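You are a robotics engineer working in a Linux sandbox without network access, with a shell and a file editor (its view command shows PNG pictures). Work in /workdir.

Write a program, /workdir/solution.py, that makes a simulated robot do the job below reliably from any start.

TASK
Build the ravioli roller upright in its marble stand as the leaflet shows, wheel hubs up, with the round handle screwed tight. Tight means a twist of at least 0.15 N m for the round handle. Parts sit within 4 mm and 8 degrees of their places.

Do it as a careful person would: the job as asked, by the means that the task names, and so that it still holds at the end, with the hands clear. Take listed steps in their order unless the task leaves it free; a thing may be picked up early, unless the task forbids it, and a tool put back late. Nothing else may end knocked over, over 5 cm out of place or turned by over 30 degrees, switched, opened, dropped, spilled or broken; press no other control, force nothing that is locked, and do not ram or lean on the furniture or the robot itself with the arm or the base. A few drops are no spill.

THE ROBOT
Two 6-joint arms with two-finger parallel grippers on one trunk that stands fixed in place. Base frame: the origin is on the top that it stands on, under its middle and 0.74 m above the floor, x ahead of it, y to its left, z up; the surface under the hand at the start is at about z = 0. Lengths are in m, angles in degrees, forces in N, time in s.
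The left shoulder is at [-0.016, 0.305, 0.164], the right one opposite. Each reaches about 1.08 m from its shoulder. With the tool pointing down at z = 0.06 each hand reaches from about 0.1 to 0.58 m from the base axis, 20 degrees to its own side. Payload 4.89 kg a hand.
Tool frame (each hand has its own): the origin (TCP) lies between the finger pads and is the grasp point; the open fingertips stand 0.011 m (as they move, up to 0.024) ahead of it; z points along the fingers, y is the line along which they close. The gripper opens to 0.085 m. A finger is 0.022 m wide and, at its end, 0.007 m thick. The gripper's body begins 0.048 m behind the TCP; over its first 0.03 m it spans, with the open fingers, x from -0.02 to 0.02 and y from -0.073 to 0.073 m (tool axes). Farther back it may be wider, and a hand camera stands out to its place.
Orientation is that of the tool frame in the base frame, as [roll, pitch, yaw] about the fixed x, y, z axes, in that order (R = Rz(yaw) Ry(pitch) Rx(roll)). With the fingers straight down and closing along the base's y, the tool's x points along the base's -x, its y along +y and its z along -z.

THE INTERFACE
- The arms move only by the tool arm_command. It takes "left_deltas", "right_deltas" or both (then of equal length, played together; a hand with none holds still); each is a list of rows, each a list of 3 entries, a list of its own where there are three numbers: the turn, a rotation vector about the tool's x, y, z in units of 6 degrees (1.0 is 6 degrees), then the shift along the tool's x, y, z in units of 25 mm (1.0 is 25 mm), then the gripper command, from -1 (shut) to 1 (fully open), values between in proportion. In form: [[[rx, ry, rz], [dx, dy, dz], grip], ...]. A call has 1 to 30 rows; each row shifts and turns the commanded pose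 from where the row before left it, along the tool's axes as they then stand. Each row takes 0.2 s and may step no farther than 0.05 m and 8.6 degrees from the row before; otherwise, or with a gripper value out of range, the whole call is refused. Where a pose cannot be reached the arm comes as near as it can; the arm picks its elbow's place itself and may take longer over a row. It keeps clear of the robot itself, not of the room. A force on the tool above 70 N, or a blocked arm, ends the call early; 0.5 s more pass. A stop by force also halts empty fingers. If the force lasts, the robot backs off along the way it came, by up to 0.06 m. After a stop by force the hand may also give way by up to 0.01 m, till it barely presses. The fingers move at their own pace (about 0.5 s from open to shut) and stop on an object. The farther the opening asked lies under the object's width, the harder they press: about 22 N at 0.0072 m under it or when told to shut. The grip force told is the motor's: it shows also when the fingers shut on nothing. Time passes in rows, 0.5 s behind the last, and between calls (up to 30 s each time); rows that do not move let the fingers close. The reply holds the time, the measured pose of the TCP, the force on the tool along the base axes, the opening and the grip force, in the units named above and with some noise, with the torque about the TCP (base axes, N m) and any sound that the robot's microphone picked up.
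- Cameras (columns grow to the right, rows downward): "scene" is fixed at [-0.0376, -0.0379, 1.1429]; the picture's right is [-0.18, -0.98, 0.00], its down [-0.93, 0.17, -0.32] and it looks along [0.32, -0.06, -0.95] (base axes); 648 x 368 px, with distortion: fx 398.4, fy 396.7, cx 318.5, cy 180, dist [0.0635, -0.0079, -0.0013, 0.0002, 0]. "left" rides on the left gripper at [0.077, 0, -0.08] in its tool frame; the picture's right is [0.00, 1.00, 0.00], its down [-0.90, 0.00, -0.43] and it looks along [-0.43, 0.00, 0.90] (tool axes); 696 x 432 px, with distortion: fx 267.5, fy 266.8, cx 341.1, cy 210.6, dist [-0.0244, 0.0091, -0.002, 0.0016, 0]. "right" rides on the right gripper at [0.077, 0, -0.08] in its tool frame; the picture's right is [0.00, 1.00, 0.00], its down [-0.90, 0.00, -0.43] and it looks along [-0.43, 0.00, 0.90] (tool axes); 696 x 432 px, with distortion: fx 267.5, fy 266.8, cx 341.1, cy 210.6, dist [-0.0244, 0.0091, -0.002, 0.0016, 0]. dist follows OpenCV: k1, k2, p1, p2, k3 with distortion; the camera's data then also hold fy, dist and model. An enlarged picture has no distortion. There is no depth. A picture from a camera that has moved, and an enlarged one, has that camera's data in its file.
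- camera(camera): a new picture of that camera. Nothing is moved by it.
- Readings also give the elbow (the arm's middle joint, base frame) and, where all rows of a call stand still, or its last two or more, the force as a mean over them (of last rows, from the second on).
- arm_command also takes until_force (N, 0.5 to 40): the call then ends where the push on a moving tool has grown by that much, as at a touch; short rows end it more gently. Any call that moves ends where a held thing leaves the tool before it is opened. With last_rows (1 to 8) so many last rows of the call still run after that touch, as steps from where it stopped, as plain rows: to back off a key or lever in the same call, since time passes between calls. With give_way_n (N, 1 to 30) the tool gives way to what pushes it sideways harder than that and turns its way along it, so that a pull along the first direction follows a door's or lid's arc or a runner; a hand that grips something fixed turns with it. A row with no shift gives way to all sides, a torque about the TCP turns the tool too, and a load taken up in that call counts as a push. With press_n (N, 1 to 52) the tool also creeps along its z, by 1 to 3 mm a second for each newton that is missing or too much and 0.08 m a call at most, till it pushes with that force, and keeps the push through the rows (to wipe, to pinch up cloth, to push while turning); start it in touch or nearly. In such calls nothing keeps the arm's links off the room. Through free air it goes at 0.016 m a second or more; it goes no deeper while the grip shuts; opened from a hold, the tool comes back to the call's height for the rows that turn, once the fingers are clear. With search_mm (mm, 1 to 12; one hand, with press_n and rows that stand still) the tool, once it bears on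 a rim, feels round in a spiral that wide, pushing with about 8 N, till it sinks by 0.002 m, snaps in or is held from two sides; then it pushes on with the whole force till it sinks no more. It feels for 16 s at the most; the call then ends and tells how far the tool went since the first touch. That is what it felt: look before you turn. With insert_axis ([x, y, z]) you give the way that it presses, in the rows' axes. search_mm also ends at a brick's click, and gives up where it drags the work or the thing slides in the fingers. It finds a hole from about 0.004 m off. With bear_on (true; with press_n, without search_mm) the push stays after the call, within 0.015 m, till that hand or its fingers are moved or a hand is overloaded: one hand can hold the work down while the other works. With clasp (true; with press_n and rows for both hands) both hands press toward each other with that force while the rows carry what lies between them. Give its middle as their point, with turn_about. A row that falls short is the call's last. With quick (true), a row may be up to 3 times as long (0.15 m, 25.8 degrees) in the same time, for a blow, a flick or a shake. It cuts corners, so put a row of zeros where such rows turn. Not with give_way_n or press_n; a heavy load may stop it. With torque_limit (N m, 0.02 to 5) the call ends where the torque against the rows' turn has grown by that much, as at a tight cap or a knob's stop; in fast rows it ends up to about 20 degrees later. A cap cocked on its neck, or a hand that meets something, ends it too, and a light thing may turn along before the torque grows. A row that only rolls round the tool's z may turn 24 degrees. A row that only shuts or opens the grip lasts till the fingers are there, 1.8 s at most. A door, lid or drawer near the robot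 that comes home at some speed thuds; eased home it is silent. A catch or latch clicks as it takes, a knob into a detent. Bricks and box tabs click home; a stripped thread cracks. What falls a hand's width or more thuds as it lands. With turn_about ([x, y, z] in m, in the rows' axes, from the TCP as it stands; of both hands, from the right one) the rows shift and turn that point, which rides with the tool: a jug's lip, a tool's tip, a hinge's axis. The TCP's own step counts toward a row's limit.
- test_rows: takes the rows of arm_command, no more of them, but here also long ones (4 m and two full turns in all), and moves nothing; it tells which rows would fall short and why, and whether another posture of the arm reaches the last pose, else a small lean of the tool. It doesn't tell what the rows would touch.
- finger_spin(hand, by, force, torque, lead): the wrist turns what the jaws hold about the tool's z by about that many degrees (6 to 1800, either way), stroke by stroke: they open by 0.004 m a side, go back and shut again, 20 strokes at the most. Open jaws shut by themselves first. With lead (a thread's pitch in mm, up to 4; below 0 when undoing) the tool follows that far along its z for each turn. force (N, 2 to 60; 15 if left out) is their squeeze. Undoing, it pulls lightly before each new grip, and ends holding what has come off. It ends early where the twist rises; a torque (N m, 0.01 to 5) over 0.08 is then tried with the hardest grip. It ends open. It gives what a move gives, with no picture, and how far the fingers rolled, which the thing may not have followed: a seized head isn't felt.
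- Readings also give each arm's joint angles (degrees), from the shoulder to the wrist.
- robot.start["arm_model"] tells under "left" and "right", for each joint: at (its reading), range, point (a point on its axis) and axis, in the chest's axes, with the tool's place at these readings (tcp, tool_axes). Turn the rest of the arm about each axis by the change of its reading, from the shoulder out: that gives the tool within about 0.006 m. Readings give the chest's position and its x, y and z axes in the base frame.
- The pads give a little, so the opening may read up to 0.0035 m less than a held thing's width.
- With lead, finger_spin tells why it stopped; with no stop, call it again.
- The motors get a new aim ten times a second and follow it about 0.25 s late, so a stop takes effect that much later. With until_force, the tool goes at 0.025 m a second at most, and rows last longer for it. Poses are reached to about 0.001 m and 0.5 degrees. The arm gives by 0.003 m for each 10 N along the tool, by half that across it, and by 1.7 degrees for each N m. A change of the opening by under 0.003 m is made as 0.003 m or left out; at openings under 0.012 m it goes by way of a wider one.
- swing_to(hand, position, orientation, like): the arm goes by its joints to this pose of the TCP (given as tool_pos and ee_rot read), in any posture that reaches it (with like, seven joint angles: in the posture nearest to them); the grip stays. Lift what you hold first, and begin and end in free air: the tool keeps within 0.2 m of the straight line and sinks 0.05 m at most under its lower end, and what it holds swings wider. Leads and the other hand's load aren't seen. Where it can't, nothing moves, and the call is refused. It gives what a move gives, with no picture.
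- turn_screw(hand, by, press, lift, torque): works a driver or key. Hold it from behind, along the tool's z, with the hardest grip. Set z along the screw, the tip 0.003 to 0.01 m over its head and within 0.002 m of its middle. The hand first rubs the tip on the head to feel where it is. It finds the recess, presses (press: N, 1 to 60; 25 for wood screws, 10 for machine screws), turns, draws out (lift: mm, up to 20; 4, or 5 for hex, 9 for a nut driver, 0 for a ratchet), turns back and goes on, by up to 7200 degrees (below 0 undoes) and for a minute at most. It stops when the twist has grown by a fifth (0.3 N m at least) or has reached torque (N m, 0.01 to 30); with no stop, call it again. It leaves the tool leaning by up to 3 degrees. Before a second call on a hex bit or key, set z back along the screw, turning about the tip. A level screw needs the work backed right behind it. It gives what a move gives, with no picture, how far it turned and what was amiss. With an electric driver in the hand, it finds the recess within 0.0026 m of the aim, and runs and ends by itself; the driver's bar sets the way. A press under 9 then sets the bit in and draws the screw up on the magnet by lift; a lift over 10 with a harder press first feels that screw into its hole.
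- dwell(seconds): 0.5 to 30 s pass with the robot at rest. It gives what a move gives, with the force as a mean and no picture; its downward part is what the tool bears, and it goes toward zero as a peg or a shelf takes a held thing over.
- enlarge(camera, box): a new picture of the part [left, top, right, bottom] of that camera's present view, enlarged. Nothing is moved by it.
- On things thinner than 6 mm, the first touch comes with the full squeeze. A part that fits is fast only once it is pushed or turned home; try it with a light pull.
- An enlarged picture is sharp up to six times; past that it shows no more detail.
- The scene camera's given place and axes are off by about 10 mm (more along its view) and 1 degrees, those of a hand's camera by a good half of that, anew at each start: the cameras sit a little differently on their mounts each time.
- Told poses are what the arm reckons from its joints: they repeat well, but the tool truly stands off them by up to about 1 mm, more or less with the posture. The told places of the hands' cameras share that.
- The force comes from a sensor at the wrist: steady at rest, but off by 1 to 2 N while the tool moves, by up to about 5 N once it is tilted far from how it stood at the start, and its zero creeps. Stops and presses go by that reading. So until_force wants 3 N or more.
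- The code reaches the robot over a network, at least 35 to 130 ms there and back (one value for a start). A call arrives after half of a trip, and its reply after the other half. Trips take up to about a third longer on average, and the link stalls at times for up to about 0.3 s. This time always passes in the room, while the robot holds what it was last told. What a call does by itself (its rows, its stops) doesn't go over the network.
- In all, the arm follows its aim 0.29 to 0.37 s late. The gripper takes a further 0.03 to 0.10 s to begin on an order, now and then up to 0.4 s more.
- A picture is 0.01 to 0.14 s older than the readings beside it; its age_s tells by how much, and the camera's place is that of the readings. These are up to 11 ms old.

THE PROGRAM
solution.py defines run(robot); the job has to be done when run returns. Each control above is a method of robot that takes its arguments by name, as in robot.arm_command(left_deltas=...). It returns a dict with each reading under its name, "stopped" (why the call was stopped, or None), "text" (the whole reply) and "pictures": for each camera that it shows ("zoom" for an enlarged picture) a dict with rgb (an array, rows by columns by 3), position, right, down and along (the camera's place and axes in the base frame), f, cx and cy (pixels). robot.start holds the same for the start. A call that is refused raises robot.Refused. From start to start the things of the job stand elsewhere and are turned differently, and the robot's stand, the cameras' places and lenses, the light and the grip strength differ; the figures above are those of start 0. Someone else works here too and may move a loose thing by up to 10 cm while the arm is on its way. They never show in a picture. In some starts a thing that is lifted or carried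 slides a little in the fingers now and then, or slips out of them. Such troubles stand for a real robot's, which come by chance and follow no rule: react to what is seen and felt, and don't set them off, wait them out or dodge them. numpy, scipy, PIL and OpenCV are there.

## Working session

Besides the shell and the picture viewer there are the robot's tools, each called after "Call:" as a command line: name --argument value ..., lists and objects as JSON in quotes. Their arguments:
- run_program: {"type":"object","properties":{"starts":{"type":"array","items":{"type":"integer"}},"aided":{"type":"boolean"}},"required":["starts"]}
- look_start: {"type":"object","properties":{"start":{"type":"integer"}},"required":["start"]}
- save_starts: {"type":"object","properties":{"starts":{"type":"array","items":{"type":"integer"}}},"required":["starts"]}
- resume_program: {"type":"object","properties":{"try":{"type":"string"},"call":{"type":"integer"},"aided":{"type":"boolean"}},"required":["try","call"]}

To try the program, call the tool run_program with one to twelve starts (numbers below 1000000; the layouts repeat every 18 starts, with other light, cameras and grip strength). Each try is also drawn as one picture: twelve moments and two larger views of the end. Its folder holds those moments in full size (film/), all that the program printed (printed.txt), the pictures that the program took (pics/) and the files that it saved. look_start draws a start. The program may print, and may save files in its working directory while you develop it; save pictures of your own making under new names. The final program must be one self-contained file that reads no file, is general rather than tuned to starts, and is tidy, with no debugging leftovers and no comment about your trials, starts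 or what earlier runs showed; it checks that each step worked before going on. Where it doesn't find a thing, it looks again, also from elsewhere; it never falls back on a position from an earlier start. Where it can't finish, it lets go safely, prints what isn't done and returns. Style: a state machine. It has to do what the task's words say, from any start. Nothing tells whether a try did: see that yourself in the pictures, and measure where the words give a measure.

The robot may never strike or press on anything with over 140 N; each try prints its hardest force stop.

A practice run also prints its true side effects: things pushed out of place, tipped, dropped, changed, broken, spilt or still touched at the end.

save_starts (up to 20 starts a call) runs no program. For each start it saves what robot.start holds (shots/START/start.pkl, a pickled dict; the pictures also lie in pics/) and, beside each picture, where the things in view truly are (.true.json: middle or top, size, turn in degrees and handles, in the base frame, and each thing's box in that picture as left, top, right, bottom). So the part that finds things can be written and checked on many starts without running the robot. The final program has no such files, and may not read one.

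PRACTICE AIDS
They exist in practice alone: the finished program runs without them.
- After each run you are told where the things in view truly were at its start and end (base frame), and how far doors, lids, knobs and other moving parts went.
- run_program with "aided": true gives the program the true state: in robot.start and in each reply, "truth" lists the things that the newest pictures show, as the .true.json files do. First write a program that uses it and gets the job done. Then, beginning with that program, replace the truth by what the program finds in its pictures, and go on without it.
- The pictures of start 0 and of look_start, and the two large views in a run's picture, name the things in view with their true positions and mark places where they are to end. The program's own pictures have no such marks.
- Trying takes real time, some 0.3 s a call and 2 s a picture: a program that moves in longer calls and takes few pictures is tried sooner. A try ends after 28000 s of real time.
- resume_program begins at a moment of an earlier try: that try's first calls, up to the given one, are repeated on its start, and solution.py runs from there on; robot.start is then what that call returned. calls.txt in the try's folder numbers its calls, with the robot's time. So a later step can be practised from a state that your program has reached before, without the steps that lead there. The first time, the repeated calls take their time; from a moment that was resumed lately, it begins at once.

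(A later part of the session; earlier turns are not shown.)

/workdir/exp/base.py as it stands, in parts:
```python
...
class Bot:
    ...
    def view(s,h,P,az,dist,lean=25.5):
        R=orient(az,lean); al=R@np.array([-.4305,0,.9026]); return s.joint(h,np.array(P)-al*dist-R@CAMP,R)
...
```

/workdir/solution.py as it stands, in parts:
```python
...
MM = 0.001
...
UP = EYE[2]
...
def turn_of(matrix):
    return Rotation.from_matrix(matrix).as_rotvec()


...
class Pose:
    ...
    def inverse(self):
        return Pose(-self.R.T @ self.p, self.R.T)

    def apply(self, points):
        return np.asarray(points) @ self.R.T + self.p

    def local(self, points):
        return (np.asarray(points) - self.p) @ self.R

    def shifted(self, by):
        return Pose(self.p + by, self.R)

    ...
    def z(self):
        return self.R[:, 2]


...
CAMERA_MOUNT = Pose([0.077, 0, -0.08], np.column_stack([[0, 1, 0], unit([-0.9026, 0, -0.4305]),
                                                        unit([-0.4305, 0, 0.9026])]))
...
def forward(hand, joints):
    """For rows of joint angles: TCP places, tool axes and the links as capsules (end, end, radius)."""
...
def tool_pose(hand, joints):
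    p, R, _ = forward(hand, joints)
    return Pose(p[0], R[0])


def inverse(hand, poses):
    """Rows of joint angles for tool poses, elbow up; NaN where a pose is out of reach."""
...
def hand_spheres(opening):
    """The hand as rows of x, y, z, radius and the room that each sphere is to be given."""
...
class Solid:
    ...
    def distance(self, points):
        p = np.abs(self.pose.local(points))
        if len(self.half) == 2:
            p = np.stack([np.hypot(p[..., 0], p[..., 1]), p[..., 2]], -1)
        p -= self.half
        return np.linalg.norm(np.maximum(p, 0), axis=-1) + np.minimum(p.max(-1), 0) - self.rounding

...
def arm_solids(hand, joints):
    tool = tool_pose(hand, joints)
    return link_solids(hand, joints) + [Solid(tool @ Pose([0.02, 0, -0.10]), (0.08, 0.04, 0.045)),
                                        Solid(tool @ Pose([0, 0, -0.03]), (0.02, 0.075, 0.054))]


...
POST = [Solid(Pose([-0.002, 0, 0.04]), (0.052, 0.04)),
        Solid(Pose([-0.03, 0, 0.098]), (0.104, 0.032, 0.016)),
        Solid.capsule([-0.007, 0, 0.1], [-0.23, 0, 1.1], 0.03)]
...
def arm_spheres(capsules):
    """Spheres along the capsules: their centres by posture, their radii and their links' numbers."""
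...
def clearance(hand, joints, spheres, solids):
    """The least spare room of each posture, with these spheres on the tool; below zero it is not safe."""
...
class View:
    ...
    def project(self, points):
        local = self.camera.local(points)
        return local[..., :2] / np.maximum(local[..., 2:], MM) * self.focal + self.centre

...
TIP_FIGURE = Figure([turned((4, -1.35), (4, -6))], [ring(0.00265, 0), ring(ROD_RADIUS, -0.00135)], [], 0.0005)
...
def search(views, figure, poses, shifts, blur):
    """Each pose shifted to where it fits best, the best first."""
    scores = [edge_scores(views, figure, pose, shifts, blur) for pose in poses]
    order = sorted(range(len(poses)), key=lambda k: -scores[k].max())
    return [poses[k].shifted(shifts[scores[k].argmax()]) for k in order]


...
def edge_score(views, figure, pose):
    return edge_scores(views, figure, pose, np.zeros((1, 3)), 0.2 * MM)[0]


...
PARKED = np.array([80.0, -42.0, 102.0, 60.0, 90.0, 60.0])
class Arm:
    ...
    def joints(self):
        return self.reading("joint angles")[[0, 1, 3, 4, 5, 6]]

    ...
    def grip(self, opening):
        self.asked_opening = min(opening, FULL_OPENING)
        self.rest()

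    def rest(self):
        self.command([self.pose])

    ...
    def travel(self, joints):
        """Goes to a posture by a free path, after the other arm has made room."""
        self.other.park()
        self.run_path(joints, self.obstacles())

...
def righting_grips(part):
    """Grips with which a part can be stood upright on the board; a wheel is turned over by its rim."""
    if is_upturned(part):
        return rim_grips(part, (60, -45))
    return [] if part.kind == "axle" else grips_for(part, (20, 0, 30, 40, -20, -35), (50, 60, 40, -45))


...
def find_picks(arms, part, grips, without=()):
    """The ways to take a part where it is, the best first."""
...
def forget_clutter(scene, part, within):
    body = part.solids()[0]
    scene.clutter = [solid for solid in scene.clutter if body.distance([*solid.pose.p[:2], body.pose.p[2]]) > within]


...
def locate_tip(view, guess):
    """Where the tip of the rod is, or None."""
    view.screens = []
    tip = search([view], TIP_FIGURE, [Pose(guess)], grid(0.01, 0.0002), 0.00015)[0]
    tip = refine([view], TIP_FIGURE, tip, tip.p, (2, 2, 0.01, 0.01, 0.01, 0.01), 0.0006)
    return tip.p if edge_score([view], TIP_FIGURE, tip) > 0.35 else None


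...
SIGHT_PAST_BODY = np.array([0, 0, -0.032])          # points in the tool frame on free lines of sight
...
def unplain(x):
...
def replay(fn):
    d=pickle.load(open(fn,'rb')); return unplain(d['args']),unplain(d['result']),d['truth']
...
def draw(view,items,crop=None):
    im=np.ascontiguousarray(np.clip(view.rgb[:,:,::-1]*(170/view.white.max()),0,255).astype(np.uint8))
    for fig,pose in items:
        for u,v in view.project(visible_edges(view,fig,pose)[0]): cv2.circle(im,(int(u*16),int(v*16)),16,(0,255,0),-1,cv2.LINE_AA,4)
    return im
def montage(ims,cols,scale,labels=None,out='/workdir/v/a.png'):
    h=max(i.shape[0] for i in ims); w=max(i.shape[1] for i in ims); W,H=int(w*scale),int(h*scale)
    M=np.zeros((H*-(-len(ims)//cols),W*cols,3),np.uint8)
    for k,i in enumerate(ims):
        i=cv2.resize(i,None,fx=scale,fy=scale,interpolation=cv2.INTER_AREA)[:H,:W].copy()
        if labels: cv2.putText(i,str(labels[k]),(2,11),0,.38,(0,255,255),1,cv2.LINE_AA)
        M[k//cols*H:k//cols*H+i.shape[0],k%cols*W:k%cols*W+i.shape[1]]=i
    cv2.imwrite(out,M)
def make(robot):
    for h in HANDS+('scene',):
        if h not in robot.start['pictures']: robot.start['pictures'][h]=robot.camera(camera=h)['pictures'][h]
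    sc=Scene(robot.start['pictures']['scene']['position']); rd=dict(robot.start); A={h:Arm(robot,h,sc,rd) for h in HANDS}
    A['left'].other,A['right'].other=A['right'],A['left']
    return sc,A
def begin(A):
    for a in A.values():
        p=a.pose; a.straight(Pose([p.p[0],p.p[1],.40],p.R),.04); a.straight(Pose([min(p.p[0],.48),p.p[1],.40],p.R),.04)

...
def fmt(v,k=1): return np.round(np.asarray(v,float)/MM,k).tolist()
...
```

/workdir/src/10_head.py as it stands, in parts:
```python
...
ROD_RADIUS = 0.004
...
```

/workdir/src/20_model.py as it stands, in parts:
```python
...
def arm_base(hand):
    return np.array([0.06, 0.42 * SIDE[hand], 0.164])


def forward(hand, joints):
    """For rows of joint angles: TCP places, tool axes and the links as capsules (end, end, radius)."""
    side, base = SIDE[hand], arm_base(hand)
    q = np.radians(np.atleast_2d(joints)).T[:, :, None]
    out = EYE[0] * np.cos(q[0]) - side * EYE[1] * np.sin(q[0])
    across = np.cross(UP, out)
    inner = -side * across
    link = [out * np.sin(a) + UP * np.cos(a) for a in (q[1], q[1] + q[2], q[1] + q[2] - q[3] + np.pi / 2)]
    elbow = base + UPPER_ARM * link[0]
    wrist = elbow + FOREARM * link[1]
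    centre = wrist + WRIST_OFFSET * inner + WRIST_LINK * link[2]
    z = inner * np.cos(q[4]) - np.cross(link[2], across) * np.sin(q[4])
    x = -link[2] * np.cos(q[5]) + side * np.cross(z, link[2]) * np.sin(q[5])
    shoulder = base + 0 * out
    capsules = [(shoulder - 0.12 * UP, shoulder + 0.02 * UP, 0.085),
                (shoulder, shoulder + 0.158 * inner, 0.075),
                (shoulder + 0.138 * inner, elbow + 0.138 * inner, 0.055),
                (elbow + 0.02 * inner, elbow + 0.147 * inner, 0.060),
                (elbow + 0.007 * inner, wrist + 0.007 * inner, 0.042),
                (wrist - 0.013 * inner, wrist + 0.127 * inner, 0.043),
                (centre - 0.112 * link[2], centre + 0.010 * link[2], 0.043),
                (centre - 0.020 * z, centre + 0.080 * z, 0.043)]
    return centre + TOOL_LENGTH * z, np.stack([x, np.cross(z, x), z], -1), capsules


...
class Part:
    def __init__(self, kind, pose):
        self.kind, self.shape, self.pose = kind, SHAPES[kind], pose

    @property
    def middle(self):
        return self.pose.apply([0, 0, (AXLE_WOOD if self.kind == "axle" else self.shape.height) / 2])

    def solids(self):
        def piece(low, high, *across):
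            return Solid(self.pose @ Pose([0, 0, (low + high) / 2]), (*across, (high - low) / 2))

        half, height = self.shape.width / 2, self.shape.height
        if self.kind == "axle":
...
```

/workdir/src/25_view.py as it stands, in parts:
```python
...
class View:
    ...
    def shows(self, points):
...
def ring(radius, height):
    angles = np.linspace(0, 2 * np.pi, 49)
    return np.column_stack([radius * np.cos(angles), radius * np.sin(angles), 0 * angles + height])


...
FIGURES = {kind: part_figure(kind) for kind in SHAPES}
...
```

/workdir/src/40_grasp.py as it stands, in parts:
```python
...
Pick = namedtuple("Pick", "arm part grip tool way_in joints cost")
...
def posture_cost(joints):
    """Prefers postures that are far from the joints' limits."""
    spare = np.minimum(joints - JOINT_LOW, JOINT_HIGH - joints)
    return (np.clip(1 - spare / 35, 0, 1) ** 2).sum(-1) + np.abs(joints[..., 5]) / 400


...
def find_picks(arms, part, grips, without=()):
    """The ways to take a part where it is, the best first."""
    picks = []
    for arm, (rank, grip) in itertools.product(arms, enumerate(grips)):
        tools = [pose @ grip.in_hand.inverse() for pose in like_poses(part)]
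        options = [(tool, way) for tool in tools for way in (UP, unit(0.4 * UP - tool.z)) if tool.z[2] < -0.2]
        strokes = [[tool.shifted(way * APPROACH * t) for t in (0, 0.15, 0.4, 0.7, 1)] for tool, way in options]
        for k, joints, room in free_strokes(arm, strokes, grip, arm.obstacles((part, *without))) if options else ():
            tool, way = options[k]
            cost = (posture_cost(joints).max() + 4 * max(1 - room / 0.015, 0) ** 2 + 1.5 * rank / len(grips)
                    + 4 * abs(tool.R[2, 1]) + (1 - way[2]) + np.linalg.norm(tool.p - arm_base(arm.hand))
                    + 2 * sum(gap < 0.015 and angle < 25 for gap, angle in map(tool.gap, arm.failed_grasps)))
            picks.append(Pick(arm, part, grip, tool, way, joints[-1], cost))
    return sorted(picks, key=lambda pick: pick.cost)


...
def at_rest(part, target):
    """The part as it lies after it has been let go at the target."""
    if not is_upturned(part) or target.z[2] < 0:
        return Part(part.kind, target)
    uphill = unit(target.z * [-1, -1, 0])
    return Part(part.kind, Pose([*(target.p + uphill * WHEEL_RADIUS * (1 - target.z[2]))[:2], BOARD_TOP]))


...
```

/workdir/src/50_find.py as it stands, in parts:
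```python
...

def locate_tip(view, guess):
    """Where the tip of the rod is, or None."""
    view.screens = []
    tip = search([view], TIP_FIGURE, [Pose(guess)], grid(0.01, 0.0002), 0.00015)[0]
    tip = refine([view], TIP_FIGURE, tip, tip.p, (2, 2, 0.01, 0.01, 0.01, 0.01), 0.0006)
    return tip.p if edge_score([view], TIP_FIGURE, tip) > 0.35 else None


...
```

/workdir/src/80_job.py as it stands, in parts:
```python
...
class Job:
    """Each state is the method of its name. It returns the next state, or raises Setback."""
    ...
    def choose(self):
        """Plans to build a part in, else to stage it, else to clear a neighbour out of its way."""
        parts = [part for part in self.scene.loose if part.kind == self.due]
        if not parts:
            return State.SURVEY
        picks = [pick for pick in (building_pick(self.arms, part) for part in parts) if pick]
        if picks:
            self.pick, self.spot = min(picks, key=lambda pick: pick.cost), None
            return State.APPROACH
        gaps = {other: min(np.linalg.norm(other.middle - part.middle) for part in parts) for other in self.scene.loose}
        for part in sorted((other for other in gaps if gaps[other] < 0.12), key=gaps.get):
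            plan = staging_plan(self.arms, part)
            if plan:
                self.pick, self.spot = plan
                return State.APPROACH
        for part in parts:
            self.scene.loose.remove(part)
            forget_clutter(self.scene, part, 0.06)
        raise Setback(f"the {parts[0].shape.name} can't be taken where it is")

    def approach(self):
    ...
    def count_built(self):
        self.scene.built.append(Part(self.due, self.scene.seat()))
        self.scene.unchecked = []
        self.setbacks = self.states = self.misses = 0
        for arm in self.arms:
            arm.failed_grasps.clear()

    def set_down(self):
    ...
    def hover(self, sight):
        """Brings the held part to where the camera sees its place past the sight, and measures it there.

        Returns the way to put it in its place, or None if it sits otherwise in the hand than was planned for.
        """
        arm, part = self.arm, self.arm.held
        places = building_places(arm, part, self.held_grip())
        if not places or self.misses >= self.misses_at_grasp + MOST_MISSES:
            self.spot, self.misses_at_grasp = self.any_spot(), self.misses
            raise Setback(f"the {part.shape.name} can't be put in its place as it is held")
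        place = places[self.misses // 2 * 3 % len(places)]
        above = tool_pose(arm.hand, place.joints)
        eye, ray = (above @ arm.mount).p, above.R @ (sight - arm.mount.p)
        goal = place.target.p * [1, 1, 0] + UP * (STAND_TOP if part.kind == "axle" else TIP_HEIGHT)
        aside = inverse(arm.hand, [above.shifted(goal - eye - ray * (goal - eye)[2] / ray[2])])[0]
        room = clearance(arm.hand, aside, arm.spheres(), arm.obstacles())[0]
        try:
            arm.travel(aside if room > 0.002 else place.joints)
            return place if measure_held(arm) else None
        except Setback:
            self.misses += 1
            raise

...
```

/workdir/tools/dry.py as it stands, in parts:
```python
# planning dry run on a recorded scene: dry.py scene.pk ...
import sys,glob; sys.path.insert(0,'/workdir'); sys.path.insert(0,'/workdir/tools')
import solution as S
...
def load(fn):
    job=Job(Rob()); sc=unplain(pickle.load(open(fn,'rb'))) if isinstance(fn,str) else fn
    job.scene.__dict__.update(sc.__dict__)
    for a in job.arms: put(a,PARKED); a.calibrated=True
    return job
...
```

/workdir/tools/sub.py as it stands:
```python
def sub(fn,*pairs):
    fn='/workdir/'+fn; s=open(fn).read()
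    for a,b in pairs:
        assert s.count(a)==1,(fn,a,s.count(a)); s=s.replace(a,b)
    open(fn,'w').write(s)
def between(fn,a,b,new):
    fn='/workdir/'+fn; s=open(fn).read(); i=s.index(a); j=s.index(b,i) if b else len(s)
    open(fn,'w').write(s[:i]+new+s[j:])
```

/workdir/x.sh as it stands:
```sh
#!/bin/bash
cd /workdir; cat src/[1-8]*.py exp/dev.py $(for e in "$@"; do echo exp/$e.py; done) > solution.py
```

```bash
cd /workdir; python3 - <<'EOF'
import sys,glob,json; sys.path.insert(0,'/workdir')
from solution import *
import solution as S
class R: pass
robot=R(); robot.start=pickle.load(open('/workdir/shots/14/start.pkl','rb')); sc,A=make(robot)
sc.__dict__.update(unplain(pickle.load(open('runs/035_start212/rec/055_scene.pk','rb'))).__dict__)
for f in ('054','056','057','059','060'):
  for g in glob.glob(f'runs/035_start212/rec/{f}_identify.pkl'):
    v=replay(g)[0][0]; print(f,fmt(v.tool.p,0),v.tool.z.round(2),inverse('left',[v.tool]).round(0))
part=[p for p in sc.loose if p.kind=='handle'][0]
for pk in find_picks([A['left']],part,righting_grips(part))[:6]:
    q=inverse('left',[pk.tool]); cs,rad,links=arm_spheres(forward('left',q)[2]); hs=hand_spheres(.038); o=[]
    for n,sol in [('post%d'%k,x) for k,x in enumerate(POST)]+[('other%d'%k,x) for k,x in enumerate(arm_solids('right',PARKED))]+[('floor',sc.floors[0])]:
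        d=(sol.distance(cs[0])-rad)[links>=2]; h=sol.distance(pk.tool.apply(hs[:,:3]))-hs[:,3]
        if min(d.min(),h.min())<.04: o.append((n,int(links[links>=2][d.argmin()]),round(float(d.min()),3),round(float(h.min()),3)))
    print(fmt(pk.tool.p,0),pk.way_in.round(2),pk.grip.lean,'%.1f'%pk.cost,q.round(0),o,clearance('left',q,hs,[]).round(3))
sc=[]
for f in sorted(glob.glob('runs/03[025]*/rec/*locate_tip.pkl')):
    a,r,T=replay(f)
    if r is None: continue
    l=a[0].camera.local(r); sc.append((np.degrees(np.arctan2(l[1],l[2])),edge_score([a[0]],TIP_FIGURE,Pose(r))))
sc=np.array(sc)
for lo,hi in ((-30,0),(20,28),(28,30),(30,32),(32,34),(34,36),(36,38),(38,45)):
    m=(sc[:,0]>lo)&(sc[:,0]<=hi)
    if m.any(): print(lo,hi,m.sum(),np.percentile(sc[m,1],[0,10,50,100]).round(2))
EOF
grep -A6 "^58[0-9]\.[0-9] " runs/035_start212/calls.log | cut -c1-150 | head -12
```

```text
054 [183.0, -277.0, 106.0] [ 0.66  0.02 -0.75] [[ 82.  39.  85. 129. 131. 100.]]
056 [183.0, -276.0, 104.0] [ 0.66  0.03 -0.75] [[ 82.  39.  85. 129. 131. 100.]]
057 [183.0, -276.0, 105.0] [ 0.67  0.02 -0.75] [[ 82.  39.  86. 130. 131. 100.]]
059 [182.0, -276.0, 104.0] [ 0.66  0.02 -0.75] [[ 82.  39.  85. 129. 131. 100.]]
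060 [196.0, -273.0, 102.0] [ 0.67  0.02 -0.74] [[ 81.  39.  86. 131. 131.  99.]]
[183.0, -276.0, 45.0] [0. 0. 1.] 50 4.9 [[ 82.  44.  87. 136. 131. 100.]] [('post2', 3, 0.028, 0.212), ('other0', 7, 0.012, 0.01), ('other1', 6, 0.018, 0.031), ('floor', 2, 0.109, 0.015)] [0.03]
[197.0, -273.0, 42.0] [0. 0. 1.] 50 5.2 [[ 81.  44.  88. 138. 131.  99.]] [('post2', 3, 0.029, 0.216), ('other0', 6, 0.012, 0.016), ('other1', 6, 0.022, 0.039), ('floor', 2, 0.109, 0.013)] [0.03]
[197.0, -273.0, 42.0] [-0.5  -0.02  0.87] 50 5.3 [[ 81.  44.  88. 138. 131.  99.]] [('post2', 3, 0.029, 0.216), ('other0', 6, 0.012, 0.016), ('other1', 6, 0.022, 0.039), ('floor', 2, 0.109, 0.013)] [0.03]
[178.0, -278.0, 43.0] [0. 0. 1.] 60 5.8 [[ 80.  41.  89. 139. 121.  96.]] [('other0', 7, 0.023, 0.013), ('other1', 7, 0.034, 0.039), ('floor', 2, 0.109, 0.013)] [0.03]
[178.0, -278.0, 43.0] [-0.39  0.03  0.92] 60 5.9 [[ 80.  41.  89. 139. 121.  96.]] [('other0', 7, 0.023, 0.013), ('other1', 7, 0.034, 0.039), ('floor', 2, 0.109, 0.013)] [0.03]
-30 0 16 [0.6  0.61 0.65 0.71]
20 28 8 [0.   0.   0.68 0.72]
28 30 19 [0.   0.48 0.68 0.75]
30 32 33 [0.11 0.47 0.61 0.77]
32 34 27 [0.44 0.5  0.58 0.77]
34 36 25 [0.36 0.41 0.52 0.64]
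36 38 13 [0.41 0.42 0.52 0.68]
38 45 24 [0.36 0.37 0.5  0.65]
580.5 left arm_command 1 p [182.7, -277.0, 105.5] F [-1.3, -1.0, 0.7] T [0.01, -0.09, 0.12] open 38.3 grip 0.1  
584.4 left arm_command 1 p [181.7, -276.0, 104.1] F [-1.1, -1.2, -0.1] T [0.04, -0.14, 0.16] open 38.3 grip 0.1  
585.4 left arm_command 2 p [183.8, -275.7, 74.6] F [-1.5, -1.0, 0.2] T [0.02, -0.14, 0.12] open 38.3 grip 0.0  
586.3 left arm_command 1 p [182.8, -276.3, 75.0] F [-1.4, -0.9, 0.7] T [0.01, -0.08, 0.12] open 38.3 grip 0.1  
587.2 left arm_command 1 p [182.9, -276.3, 74.9] F [-0.7, -1.5, 0.5] T [0.07, -0.03, 0.18] open 38.3 grip 0.1  
589.1 left arm_command 8 p [183.0, -276.1, 58.6] F [-1.4, -1.6, 0.4] T [0.09, -0.13, 0.17] open 38.3 grip 0.1  
590.0 left arm_command 1 p [183.0, -276.1, 58.7] F [-1.4, -1.6, -0.1] T [0.09, -0.16, 0.18] open 38.3 grip 0.0  
591.3 left arm_command 3 p [182.6, -275.9, 105.2] F [-0.9, -1.5, 0.1] T [0.08, -0.1, 0.17] open 38.3 grip 0.0  
592.2 left arm_command 1 p [182.7, -275.9, 105.2] F [-0.8, -1.3, -0.1] T [0.06, -0.1, 0.16] open 38.3 grip 0.1  
593.4 left arm_command 1 p [182.7, -275.9, 105.2] F [-0.6, -1.3, 0.1] T [0.06, -0.07, 0.18] open 38.3 grip 0.0  
594.3 left arm_command 1 p [182.7, -276.0, 104.2] F [-0.8, -1.6, 0.1] T [0.08, -0.07, 0.19] open 38.3 grip 0.1  
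595.2 left arm_command 1 p [182.7, -275.9, 104.1] F [-0.5, -1.5, 0.1] T [0.06, -0.05, 0.18] open 38.3 grip 0.0  
```

```bash
cd /workdir; python3 - <<'EOF'
import sys,glob,json; sys.path.insert(0,'/workdir')
from solution import *
L=[]
for d in sorted(glob.glob('runs/03[025]*')):
    for f in sorted(glob.glob(d+'/rec/*locate_tip.pkl'))[:3]:
        a,r,T=replay(f); v=a[0]; m=v.tool.inverse()@v.camera
        ang=lambda p:(lambda l:np.degrees(np.arctan2(l[1],l[2])))(m.local(p))
        l=v.camera.local(a[1]); L.append((ang(SIGHT_PAST_BODY),np.degrees(np.arctan2(l[1],l[2])),ang(np.array([.02,0,-.048])),f,fmt(m.p-CAMERA_MOUNT.p,0)))
L.sort(); ims=[];labs=[]
for k in np.linspace(0,len(L)-1,12).astype(int):
    s,t,b,f,dm=L[k]; a,r,T=replay(f); v=a[0]; im=draw(v,[])
    for p,c in (([.02,0,-.048],(0,0,255)),([0,0,-.048],(255,0,0))):
        u=v.project(v.tool.apply(p)).astype(int); cv2.circle(im,(int(u[0]),int(u[1])),6,c,-1)
    ims.append(im); labs.append('%.0f %.0f b%.0f %s'%(s,t,b,dm))
montage(ims,6,.42,labs)
EOF
cat > exp/e12.py <<'EOF'
import re
def run(robot):
    sc,A=make(robot); begin(A); a=A['left']; sc.surveyed=True
    a.grip(.038); a.travel(np.array([82.,34,83,122,131,100])); a.rest(); P=a.pose; print(fmt(P.p))
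    def rows(poses):
        r=[];at=P
        for g in poses:
            st=at.inverse()@g; r.append([(np.degrees(turn_of(st.R))/6).tolist(),(st.p/.025).tolist(),-0.1]); at=g
        return r
    T=tool_pose('left',np.array([82.,44,87,136,131,100]))
    for s,v in (([0,0,.08],[0,0,-1]),([0.06,0,.0],[-1,0,0]),([0.06,0,.08],[-1,0,0]),([0,.06,.0],[0,-1,0]),([0,.06,.06],[0,-1,0]),([0,.06,.15],[0,-1,0]),([0.08,0,.2],[0,-1,0]),([0.08,-.1,.0],[-1,0,0]),([0.08,-.1,.1],[-1,0,0]),([-.06,0.08,.02],[0,-1,0])):
        v=np.array(v,float); pre=[T.shifted([.1,.06,.12]),T.shifted(s)]
        t=robot.test_rows(left_deltas=rows(pre+[pre[-1].shifted(v*.15)]))['text']
        m=re.search(r'row (\d): ([^;]*); short by ([\d.]+) m',t)
        if not m or m.group(1)!='3': print(s,t[:90].replace('\n',' ')); continue
        Q=pre[-1].shifted(v*(.15-float(m.group(3)))); q=inverse('left',[Q])
        if np.isnan(q).any(): print(s,'nan',m.group(2)); continue
        cs,rad,links=arm_spheres(forward('left',q)[2]); hs=hand_spheres(.038); o=[]
        for n,sol in [('post%d'%k,x) for k,x in enumerate(POST)]+[('o%d'%k,x) for k,x in enumerate(arm_solids('right',A['right'].joints))]:
            d=(sol.distance(cs[0])-rad)[links>=2]; h=sol.distance(Q.apply(hs[:,:3]))-hs[:,3]
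            if min(d.min(),h.min())<.035: o.append('%s L%d %.0f h%.0f'%(n,links[links>=2][d.argmin()],d.min()/MM,h.min()/MM))
        print(s,m.group(2)[-22:],o)
EOF
./x.sh e12
```

```text
(no output)
```

View /workdir/v/a.png

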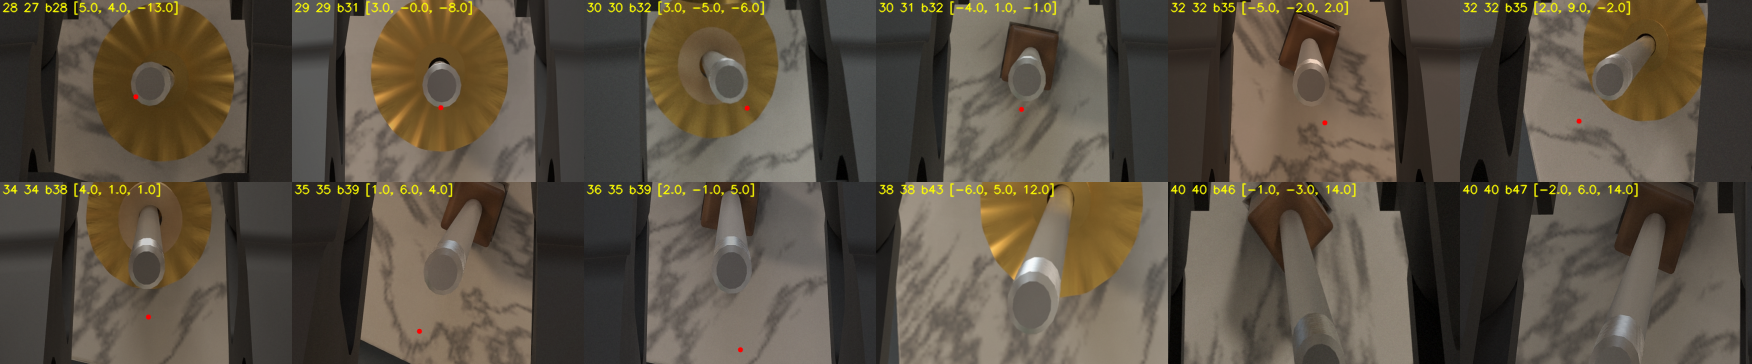

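Call:
run_program --starts '[212]' --aided true

```text
start 212: the program crashed; ended at 16 s after 10 calls; force stops 0; side effects: none; picture: runs/036_start212/film.png
truly, at the start (base frame, m): marble stand middle [0.195, -0.05, 0.032], turned -90.0 degrees; axle middle [0.35, -0.17, 0.023], turned 83.0 degrees; long spacer middle [0.061, -0.217, 0.015], turned 129.0 degrees; short spacer middle [0.119, -0.217, 0.02], turned 115.0 degrees; fluted wheel middle [0.22, 0.179, 0.019], turned 118.0 degrees; short spacer middle [0.397, -0.014, 0.02], turned -8.0 degrees; fluted wheel middle [0.334, 0.181, 0.019], turned -80.0 degrees; long spacer middle [0.245, -0.262, 0.027], turned 77.0 degrees; fluted wheel middle [0.359, 0.093, 0.019], turned 122.0 degrees; round handle middle [0.153, -0.293, 0.025], turned 69.0 degrees; green t-shirt middle [0.533, -0.19, 0.032], its own corners (two of the hem, then the upper outer ends) [[0.454, -0.195, 0.001], [0.526, -0.186, 0.001], [0.582, -0.289, 0.001], [0.478, -0.114, 0.001]], the middle of its top edge [0.617, -0.213, 0.005], 21% lying open; ravioli roller leaflet middle [0.53, 0.2, 0.133], turned -90.0 degrees; ravioli roller board middle [0.255, -0.05, 0.012], turned -90.0 degrees; red tea towel middle [0.36, -0.573, 0.02], its own corners [[0.469, -0.497, 0.001], [0.417, -0.596, 0.001], [0.413, -0.608, 0.013], [0.274, -0.535, 0.006]], 22% lying open
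truly, at the end (base frame, m): marble stand middle [0.195, -0.05, 0.032], turned -90.0 degrees; axle middle [0.35, -0.17, 0.023], turned 83.0 degrees; fluted wheel middle [0.112, 0.093, 0.019], turned 103.0 degrees; long spacer middle [0.061, -0.217, 0.015], turned 129.0 degrees; fluted wheel middle [0.101, 0.206, 0.018], turned -157.0 degrees; short spacer middle [0.119, -0.217, 0.02], turned 115.0 degrees; fluted wheel middle [0.22, 0.179, 0.019], turned 118.0 degrees; short spacer middle [0.397, -0.014, 0.02], turned -8.0 degrees; fluted wheel middle [0.334, 0.181, 0.019], turned -80.0 degrees; fluted wheel middle [0.359, 0.093, 0.019], turned 122.0 degrees; round handle middle [0.153, -0.293, 0.025], turned 69.0 degrees; ravioli roller board middle [0.255, -0.05, 0.012], turned -90.0 degrees; red tea towel middle [0.36, -0.573, 0.02], its own corners [[0.469, -0.497, 0.001], [0.417, -0.596, 0.001], [0.413, -0.608, 0.013], [0.274, -0.535, 0.006]], 22% lying open; green t-shirt middle [0.533, -0.19, 0.032], its own corners (two of the hem, then the upper outer ends) [[0.454, -0.195, 0.001], [0.526, -0.186, 0.001], [0.582, -0.289, 0.001], [0.478, -0.114, 0.001]], the middle of its top edge [0.617, -0.213, 0.005], 21% lying open
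Traceback (most recent call last):
  File "solution.py", line 2031, in run
    a.grip(.038); a.travel(np.array([82.,34,83,122,131,100])); a.rest(); P=a.pose; print(fmt(P.p))
                                                                                         ^^^
NameError: name 'fmt' is not defined
```

```bash
cd /workdir; python3 - <<'EOF'
import sys; sys.path.insert(0,'/workdir/tools')
from sub import *
sub('src/50_find.py',('''def locate_tip(view, guess):
''','''def line_of_sight(arm, sight):
    """The camera's ray through a point, in the tool frame, kept well inside the picture's edge under the held part."""
    outline = arm.mount.local(arm.in_hand.apply(FIGURES[arm.held.kind].bulk))
    part_edge = (outline[:, 1] / outline[:, 2]).max()
    picture_edge = (len(arm.lens["rgb"]) - arm.lens["cy"]) / arm.lens["f"]
    x, y, z = arm.mount.local(sight)
    return arm.mount.R @ [x / z, min(y / z, (part_edge + picture_edge) / 2), 1]


def locate_tip(view, guess):
'''),
('''    return tip.p if edge_score([view], TIP_FIGURE, tip) > 0.35 else None
''','''    whole = view.shows(tip.apply(ring(ROD_RADIUS, 0))).all()
    return tip.p if whole and edge_score([view], TIP_FIGURE, tip) > 0.35 else None
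'''))
sub('src/80_job.py',('above.R @ (sight - arm.mount.p)','above.R @ line_of_sight(arm, sight)'))
EOF
./x.sh e10 e12
```

```text
(no output)
```

Call:
resume_program --try "036_start212" --call 1 --aided true

```text
start 212: the program ran to its end; ended at 18 s after 23 calls; force stops 0; side effects: none; picture: runs/037_start212/film.png
truly, at the start (base frame, m): marble stand middle [0.195, -0.05, 0.032], turned -90.0 degrees; axle middle [0.35, -0.17, 0.023], turned 83.0 degrees; long spacer middle [0.061, -0.217, 0.015], turned 129.0 degrees; short spacer middle [0.119, -0.217, 0.02], turned 115.0 degrees; fluted wheel middle [0.22, 0.179, 0.019], turned 118.0 degrees; short spacer middle [0.397, -0.014, 0.02], turned -8.0 degrees; fluted wheel middle [0.334, 0.181, 0.019], turned -80.0 degrees; long spacer middle [0.245, -0.262, 0.027], turned 77.0 degrees; fluted wheel middle [0.359, 0.093, 0.019], turned 122.0 degrees; round handle middle [0.153, -0.293, 0.025], turned 69.0 degrees; green t-shirt middle [0.533, -0.19, 0.032], its own corners (two of the hem, then the upper outer ends) [[0.454, -0.195, 0.001], [0.526, -0.186, 0.001], [0.582, -0.289, 0.001], [0.478, -0.114, 0.001]], the middle of its top edge [0.617, -0.213, 0.005], 21% lying open; ravioli roller leaflet middle [0.53, 0.2, 0.133], turned -90.0 degrees; ravioli roller board middle [0.255, -0.05, 0.012], turned -90.0 degrees; red tea towel middle [0.36, -0.573, 0.02], its own corners [[0.469, -0.497, 0.001], [0.417, -0.596, 0.001], [0.413, -0.608, 0.013], [0.274, -0.535, 0.006]], 22% lying open
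truly, at the end (base frame, m): marble stand middle [0.195, -0.05, 0.032], turned -90.0 degrees; axle middle [0.35, -0.17, 0.023], turned 83.0 degrees; fluted wheel middle [0.112, 0.093, 0.019], turned 103.0 degrees; long spacer middle [0.061, -0.217, 0.015], turned 129.0 degrees; fluted wheel middle [0.101, 0.206, 0.018], turned -157.0 degrees; short spacer middle [0.119, -0.217, 0.02], turned 115.0 degrees; fluted wheel middle [0.22, 0.179, 0.019], turned 118.0 degrees; short spacer middle [0.397, -0.014, 0.02], turned -8.0 degrees; fluted wheel middle [0.334, 0.181, 0.019], turned -80.0 degrees; fluted wheel middle [0.359, 0.093, 0.019], turned 122.0 degrees; round handle middle [0.153, -0.293, 0.025], turned 69.0 degrees; ravioli roller board middle [0.255, -0.05, 0.012], turned -90.0 degrees; red tea towel middle [0.36, -0.573, 0.02], its own corners [[0.469, -0.497, 0.001], [0.417, -0.596, 0.001], [0.413, -0.608, 0.013], [0.274, -0.535, 0.006]], 22% lying open; green t-shirt middle [0.533, -0.19, 0.032], its own corners (two of the hem, then the upper outer ends) [[0.454, -0.195, 0.001], [0.526, -0.186, 0.001], [0.582, -0.289, 0.001], [0.478, -0.114, 0.001]], the middle of its top edge [0.617, -0.213, 0.005], 21% lying open
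[183.0, -272.1, 164.0]
[0, 0, 0.08]  meet the robot's body ['post2 L3 35 h211', 'o0 L7 12 h10', 'o1 L7 23 h29']
[0.06, 0, 0.0]  meet the robot's body ['post2 L3 26 h217', 'o0 L6 8 h11', 'o1 L6 16 h34']
[0.06, 0, 0.08] uld meet the other arm ['o0 L7 28 h-11', 'o1 L7 33 h0']
[0, 0.06, 0.0]  meet the robot's body ['post2 L3 27 h211', 'o0 L6 12 h12', 'o1 L6 16 h34']
[0, 0.06, 0.06] uld meet the other arm ['o0 L7 0 h-8', 'o1 L7 17 h15']
[0, 0.06, 0.15] uld meet the other arm ['o0 L7 49 h-6', 'o1 L7 73 h9', 'o9 L7 -15 h117']
[0.08, 0, 0.2]  meet the robot's body ['post2 L3 -1 h383', 'o0 L7 74 h10', 'o1 L7 101 h33']
[0.08, -0.1, 0.0] left hand would fall short: row 2, 3 (row 2: the arm would meet the other arm; short by 0.
[0.08, -0.1, 0.1] left hand would fall short: row 2, 3 (row 2: the arm would meet the other arm; short by 0.
[-0.06, 0.08, 0.02] uld meet the other arm ['o0 L7 18 h-12', 'o1 L7 12 h10']
```

```bash
cd /workdir; python3 - <<'EOF'
import sys; sys.path.insert(0,'/workdir/tools')
from sub import *
sub('src/20_model.py',('shoulder + 0.02 * UP, 0.085)','shoulder + 0.02 * UP, 0.094)'))
sub('src/40_grasp.py',('''            cost = (posture_cost(joints).max() + 4 * max(1 - room / 0.015, 0) ** 2 + 1.5 * rank / len(grips)
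                    + 4 * abs(tool.R[2, 1]) + (1 - way[2]) + np.linalg.norm(tool.p - arm_base(arm.hand))
                    + 2 * sum(gap < 0.015 and angle < 25 for gap, angle in map(tool.gap, arm.failed_grasps)))
            picks.append(Pick(arm, part, grip, tool, way, joints[-1], cost))
''','''            failures = sum(gap < 0.015 and angle < 25 for gap, angle in map(tool.gap, arm.failed_grasps))
            cost = (posture_cost(joints).max() + 4 * max(1 - room / 0.015, 0) ** 2 + 1.5 * rank / len(grips)
                    + 4 * abs(tool.R[2, 1]) + (1 - way[2]) + np.linalg.norm(tool.p - arm_base(arm.hand)))
            if failures < 2:
                picks.append(Pick(arm, part, grip, tool, way, joints[-1], cost + 2 * failures))
'''))
sub('src/80_job.py',('''            forget_clutter(self.scene, part, 0.06)
        raise''','''            forget_clutter(self.scene, part, 0.06)
        self.forget_failures()
        raise'''),
('''        self.setbacks = self.states = self.misses = 0
        for arm in self.arms:
            arm.failed_grasps.clear()
''','''        self.setbacks = self.states = self.misses = 0
        self.forget_failures()
'''),
('''    @property
    def due(self):''','''    def forget_failures(self):
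        for arm in self.arms:
            arm.failed_grasps.clear()

    @property
    def due(self):'''))
EOF
./x.sh e10; cat > tools/takeable.py <<'EOF'
import sys,glob,time; sys.path.insert(0,'/workdir')
import solution as S
from solution import *
from multiprocessing import Pool
class R: pass
def one(f):
    robot=R(); robot.start=pickle.load(open('/workdir/shots/0/start.pkl','rb')); job=Job(robot); sc=job.scene
    sc.__dict__.update(unplain(pickle.load(open(f,'rb'))).__dict__); sc.unchecked=[]
    for a in job.arms: a.readings[a.hand+'_joint angles']=np.insert(PARKED,2,0)
    out=''
    for n in range(30):
        if len(sc.built)==11: break
        try: job.choose()
        except Setback: out+=' STUCK '+job.due; break
        p=job.pick; sc.loose.remove(p.part); out+=' '+p.part.kind[0]+('%.0f'%p.cost if p.cost>3 else '')
        if job.spot: sc.loose.append(at_rest(p.part,job.spot.target)); out+='*'
        else: job.count_built()
    return f.split('/')[1]+out
if __name__=='__main__':
    fs={}
    for d in sys.argv[1:]: fs[int(d.split('start')[1])%18]=sorted(glob.glob(d+'/rec/*scene.pk'))[0]
    for r in Pool(2).imap(one,[fs[k] for k in sorted(fs)]): print(r,flush=True)
EOF
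OMP_NUM_THREADS=1 timeout 560 python3 tools/takeable.py runs/02[34]_* runs/030_* runs/035_*
```

```text
multiprocessing.pool.RemoteTraceback: 
"""
Traceback (most recent call last):
  File "/workdir/tools/takeable.py", line 7, in one
    robot=R(); robot.start=pickle.load(open('/workdir/shots/0/start.pkl','rb')); job=Job(robot); sc=job.scene
                                                                                     ~~~^^^^^^^
  File "/workdir/solution.py", line 1545, in __init__
    self.errors = (Setback, robot.Refused, ValueError, LookupError, cv2.error)
                            ^^^^^^^^^^^^^
AttributeError: 'R' object has no attribute 'Refused'
"""

The above exception was the direct cause of the following exception:

Traceback (most recent call last):
  File "/workdir/tools/takeable.py", line 22, in <module>
    for r in Pool(2).imap(one,[fs[k] for k in sorted(fs)]): print(r,flush=True)
             ~~~~~~~~~~~~^^^^^^^^^^^^^^^^^^^^^^^^^^^^^^^^^
AttributeError: 'R' object has no attribute 'Refused'
```

```bash
cd /workdir && ls && cat tools/takeable.py && wc -l src/*.py && cat x.sh build.sh
```

```text
build.sh
exp
pics
runs
shots
solution.py
src
start0
tools
v
x.sh
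import sys,glob,time; sys.path.insert(0,'/workdir')
import solution as S
from solution import *
from multiprocessing import Pool
class R: pass
def one(f):
    robot=R(); robot.start=pickle.load(open('/workdir/shots/0/start.pkl','rb')); job=Job(robot); sc=job.scene
    sc.__dict__.update(unplain(pickle.load(open(f,'rb'))).__dict__); sc.unchecked=[]
    for a in job.arms: a.readings[a.hand+'_joint angles']=np.insert(PARKED,2,0)
    out=''
    for n in range(30):
        if len(sc.built)==11: break
        try: job.choose()
        except Setback: out+=' STUCK '+job.due; break
        p=job.pick; sc.loose.remove(p.part); out+=' '+p.part.kind[0]+('%.0f'%p.cost if p.cost>3 else '')
        if job.spot: sc.loose.append(at_rest(p.part,job.spot.target)); out+='*'
        else: job.count_built()
    return f.split('/')[1]+out
if __name__=='__main__':
    fs={}
    for d in sys.argv[1:]: fs[int(d.split('start')[1])%18]=sorted(glob.glob(d+'/rec/*scene.pk'))[0]
    for r in Pool(2).imap(one,[fs[k] for k in sorted(fs)]): print(r,flush=True)
  122 src/10_head.py
  356 src/20_model.py
  251 src/25_view.py
  151 src/30_arm.py
  247 src/40_grasp.py
  372 src/50_find.py
  474 src/80_job.py
 1973 total
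#!/bin/bash
cd /workdir; cat src/[1-8]*.py exp/dev.py $(for e in "$@"; do echo exp/$e.py; done) > solution.py
#!/bin/bash
cd /workdir; python3 - <<'PY'
import glob
open('solution.py','w').write('\n\n\n'.join(open(f).read().strip('\n') for f in sorted(glob.glob('src/*.py')))+'\n')
PY
```

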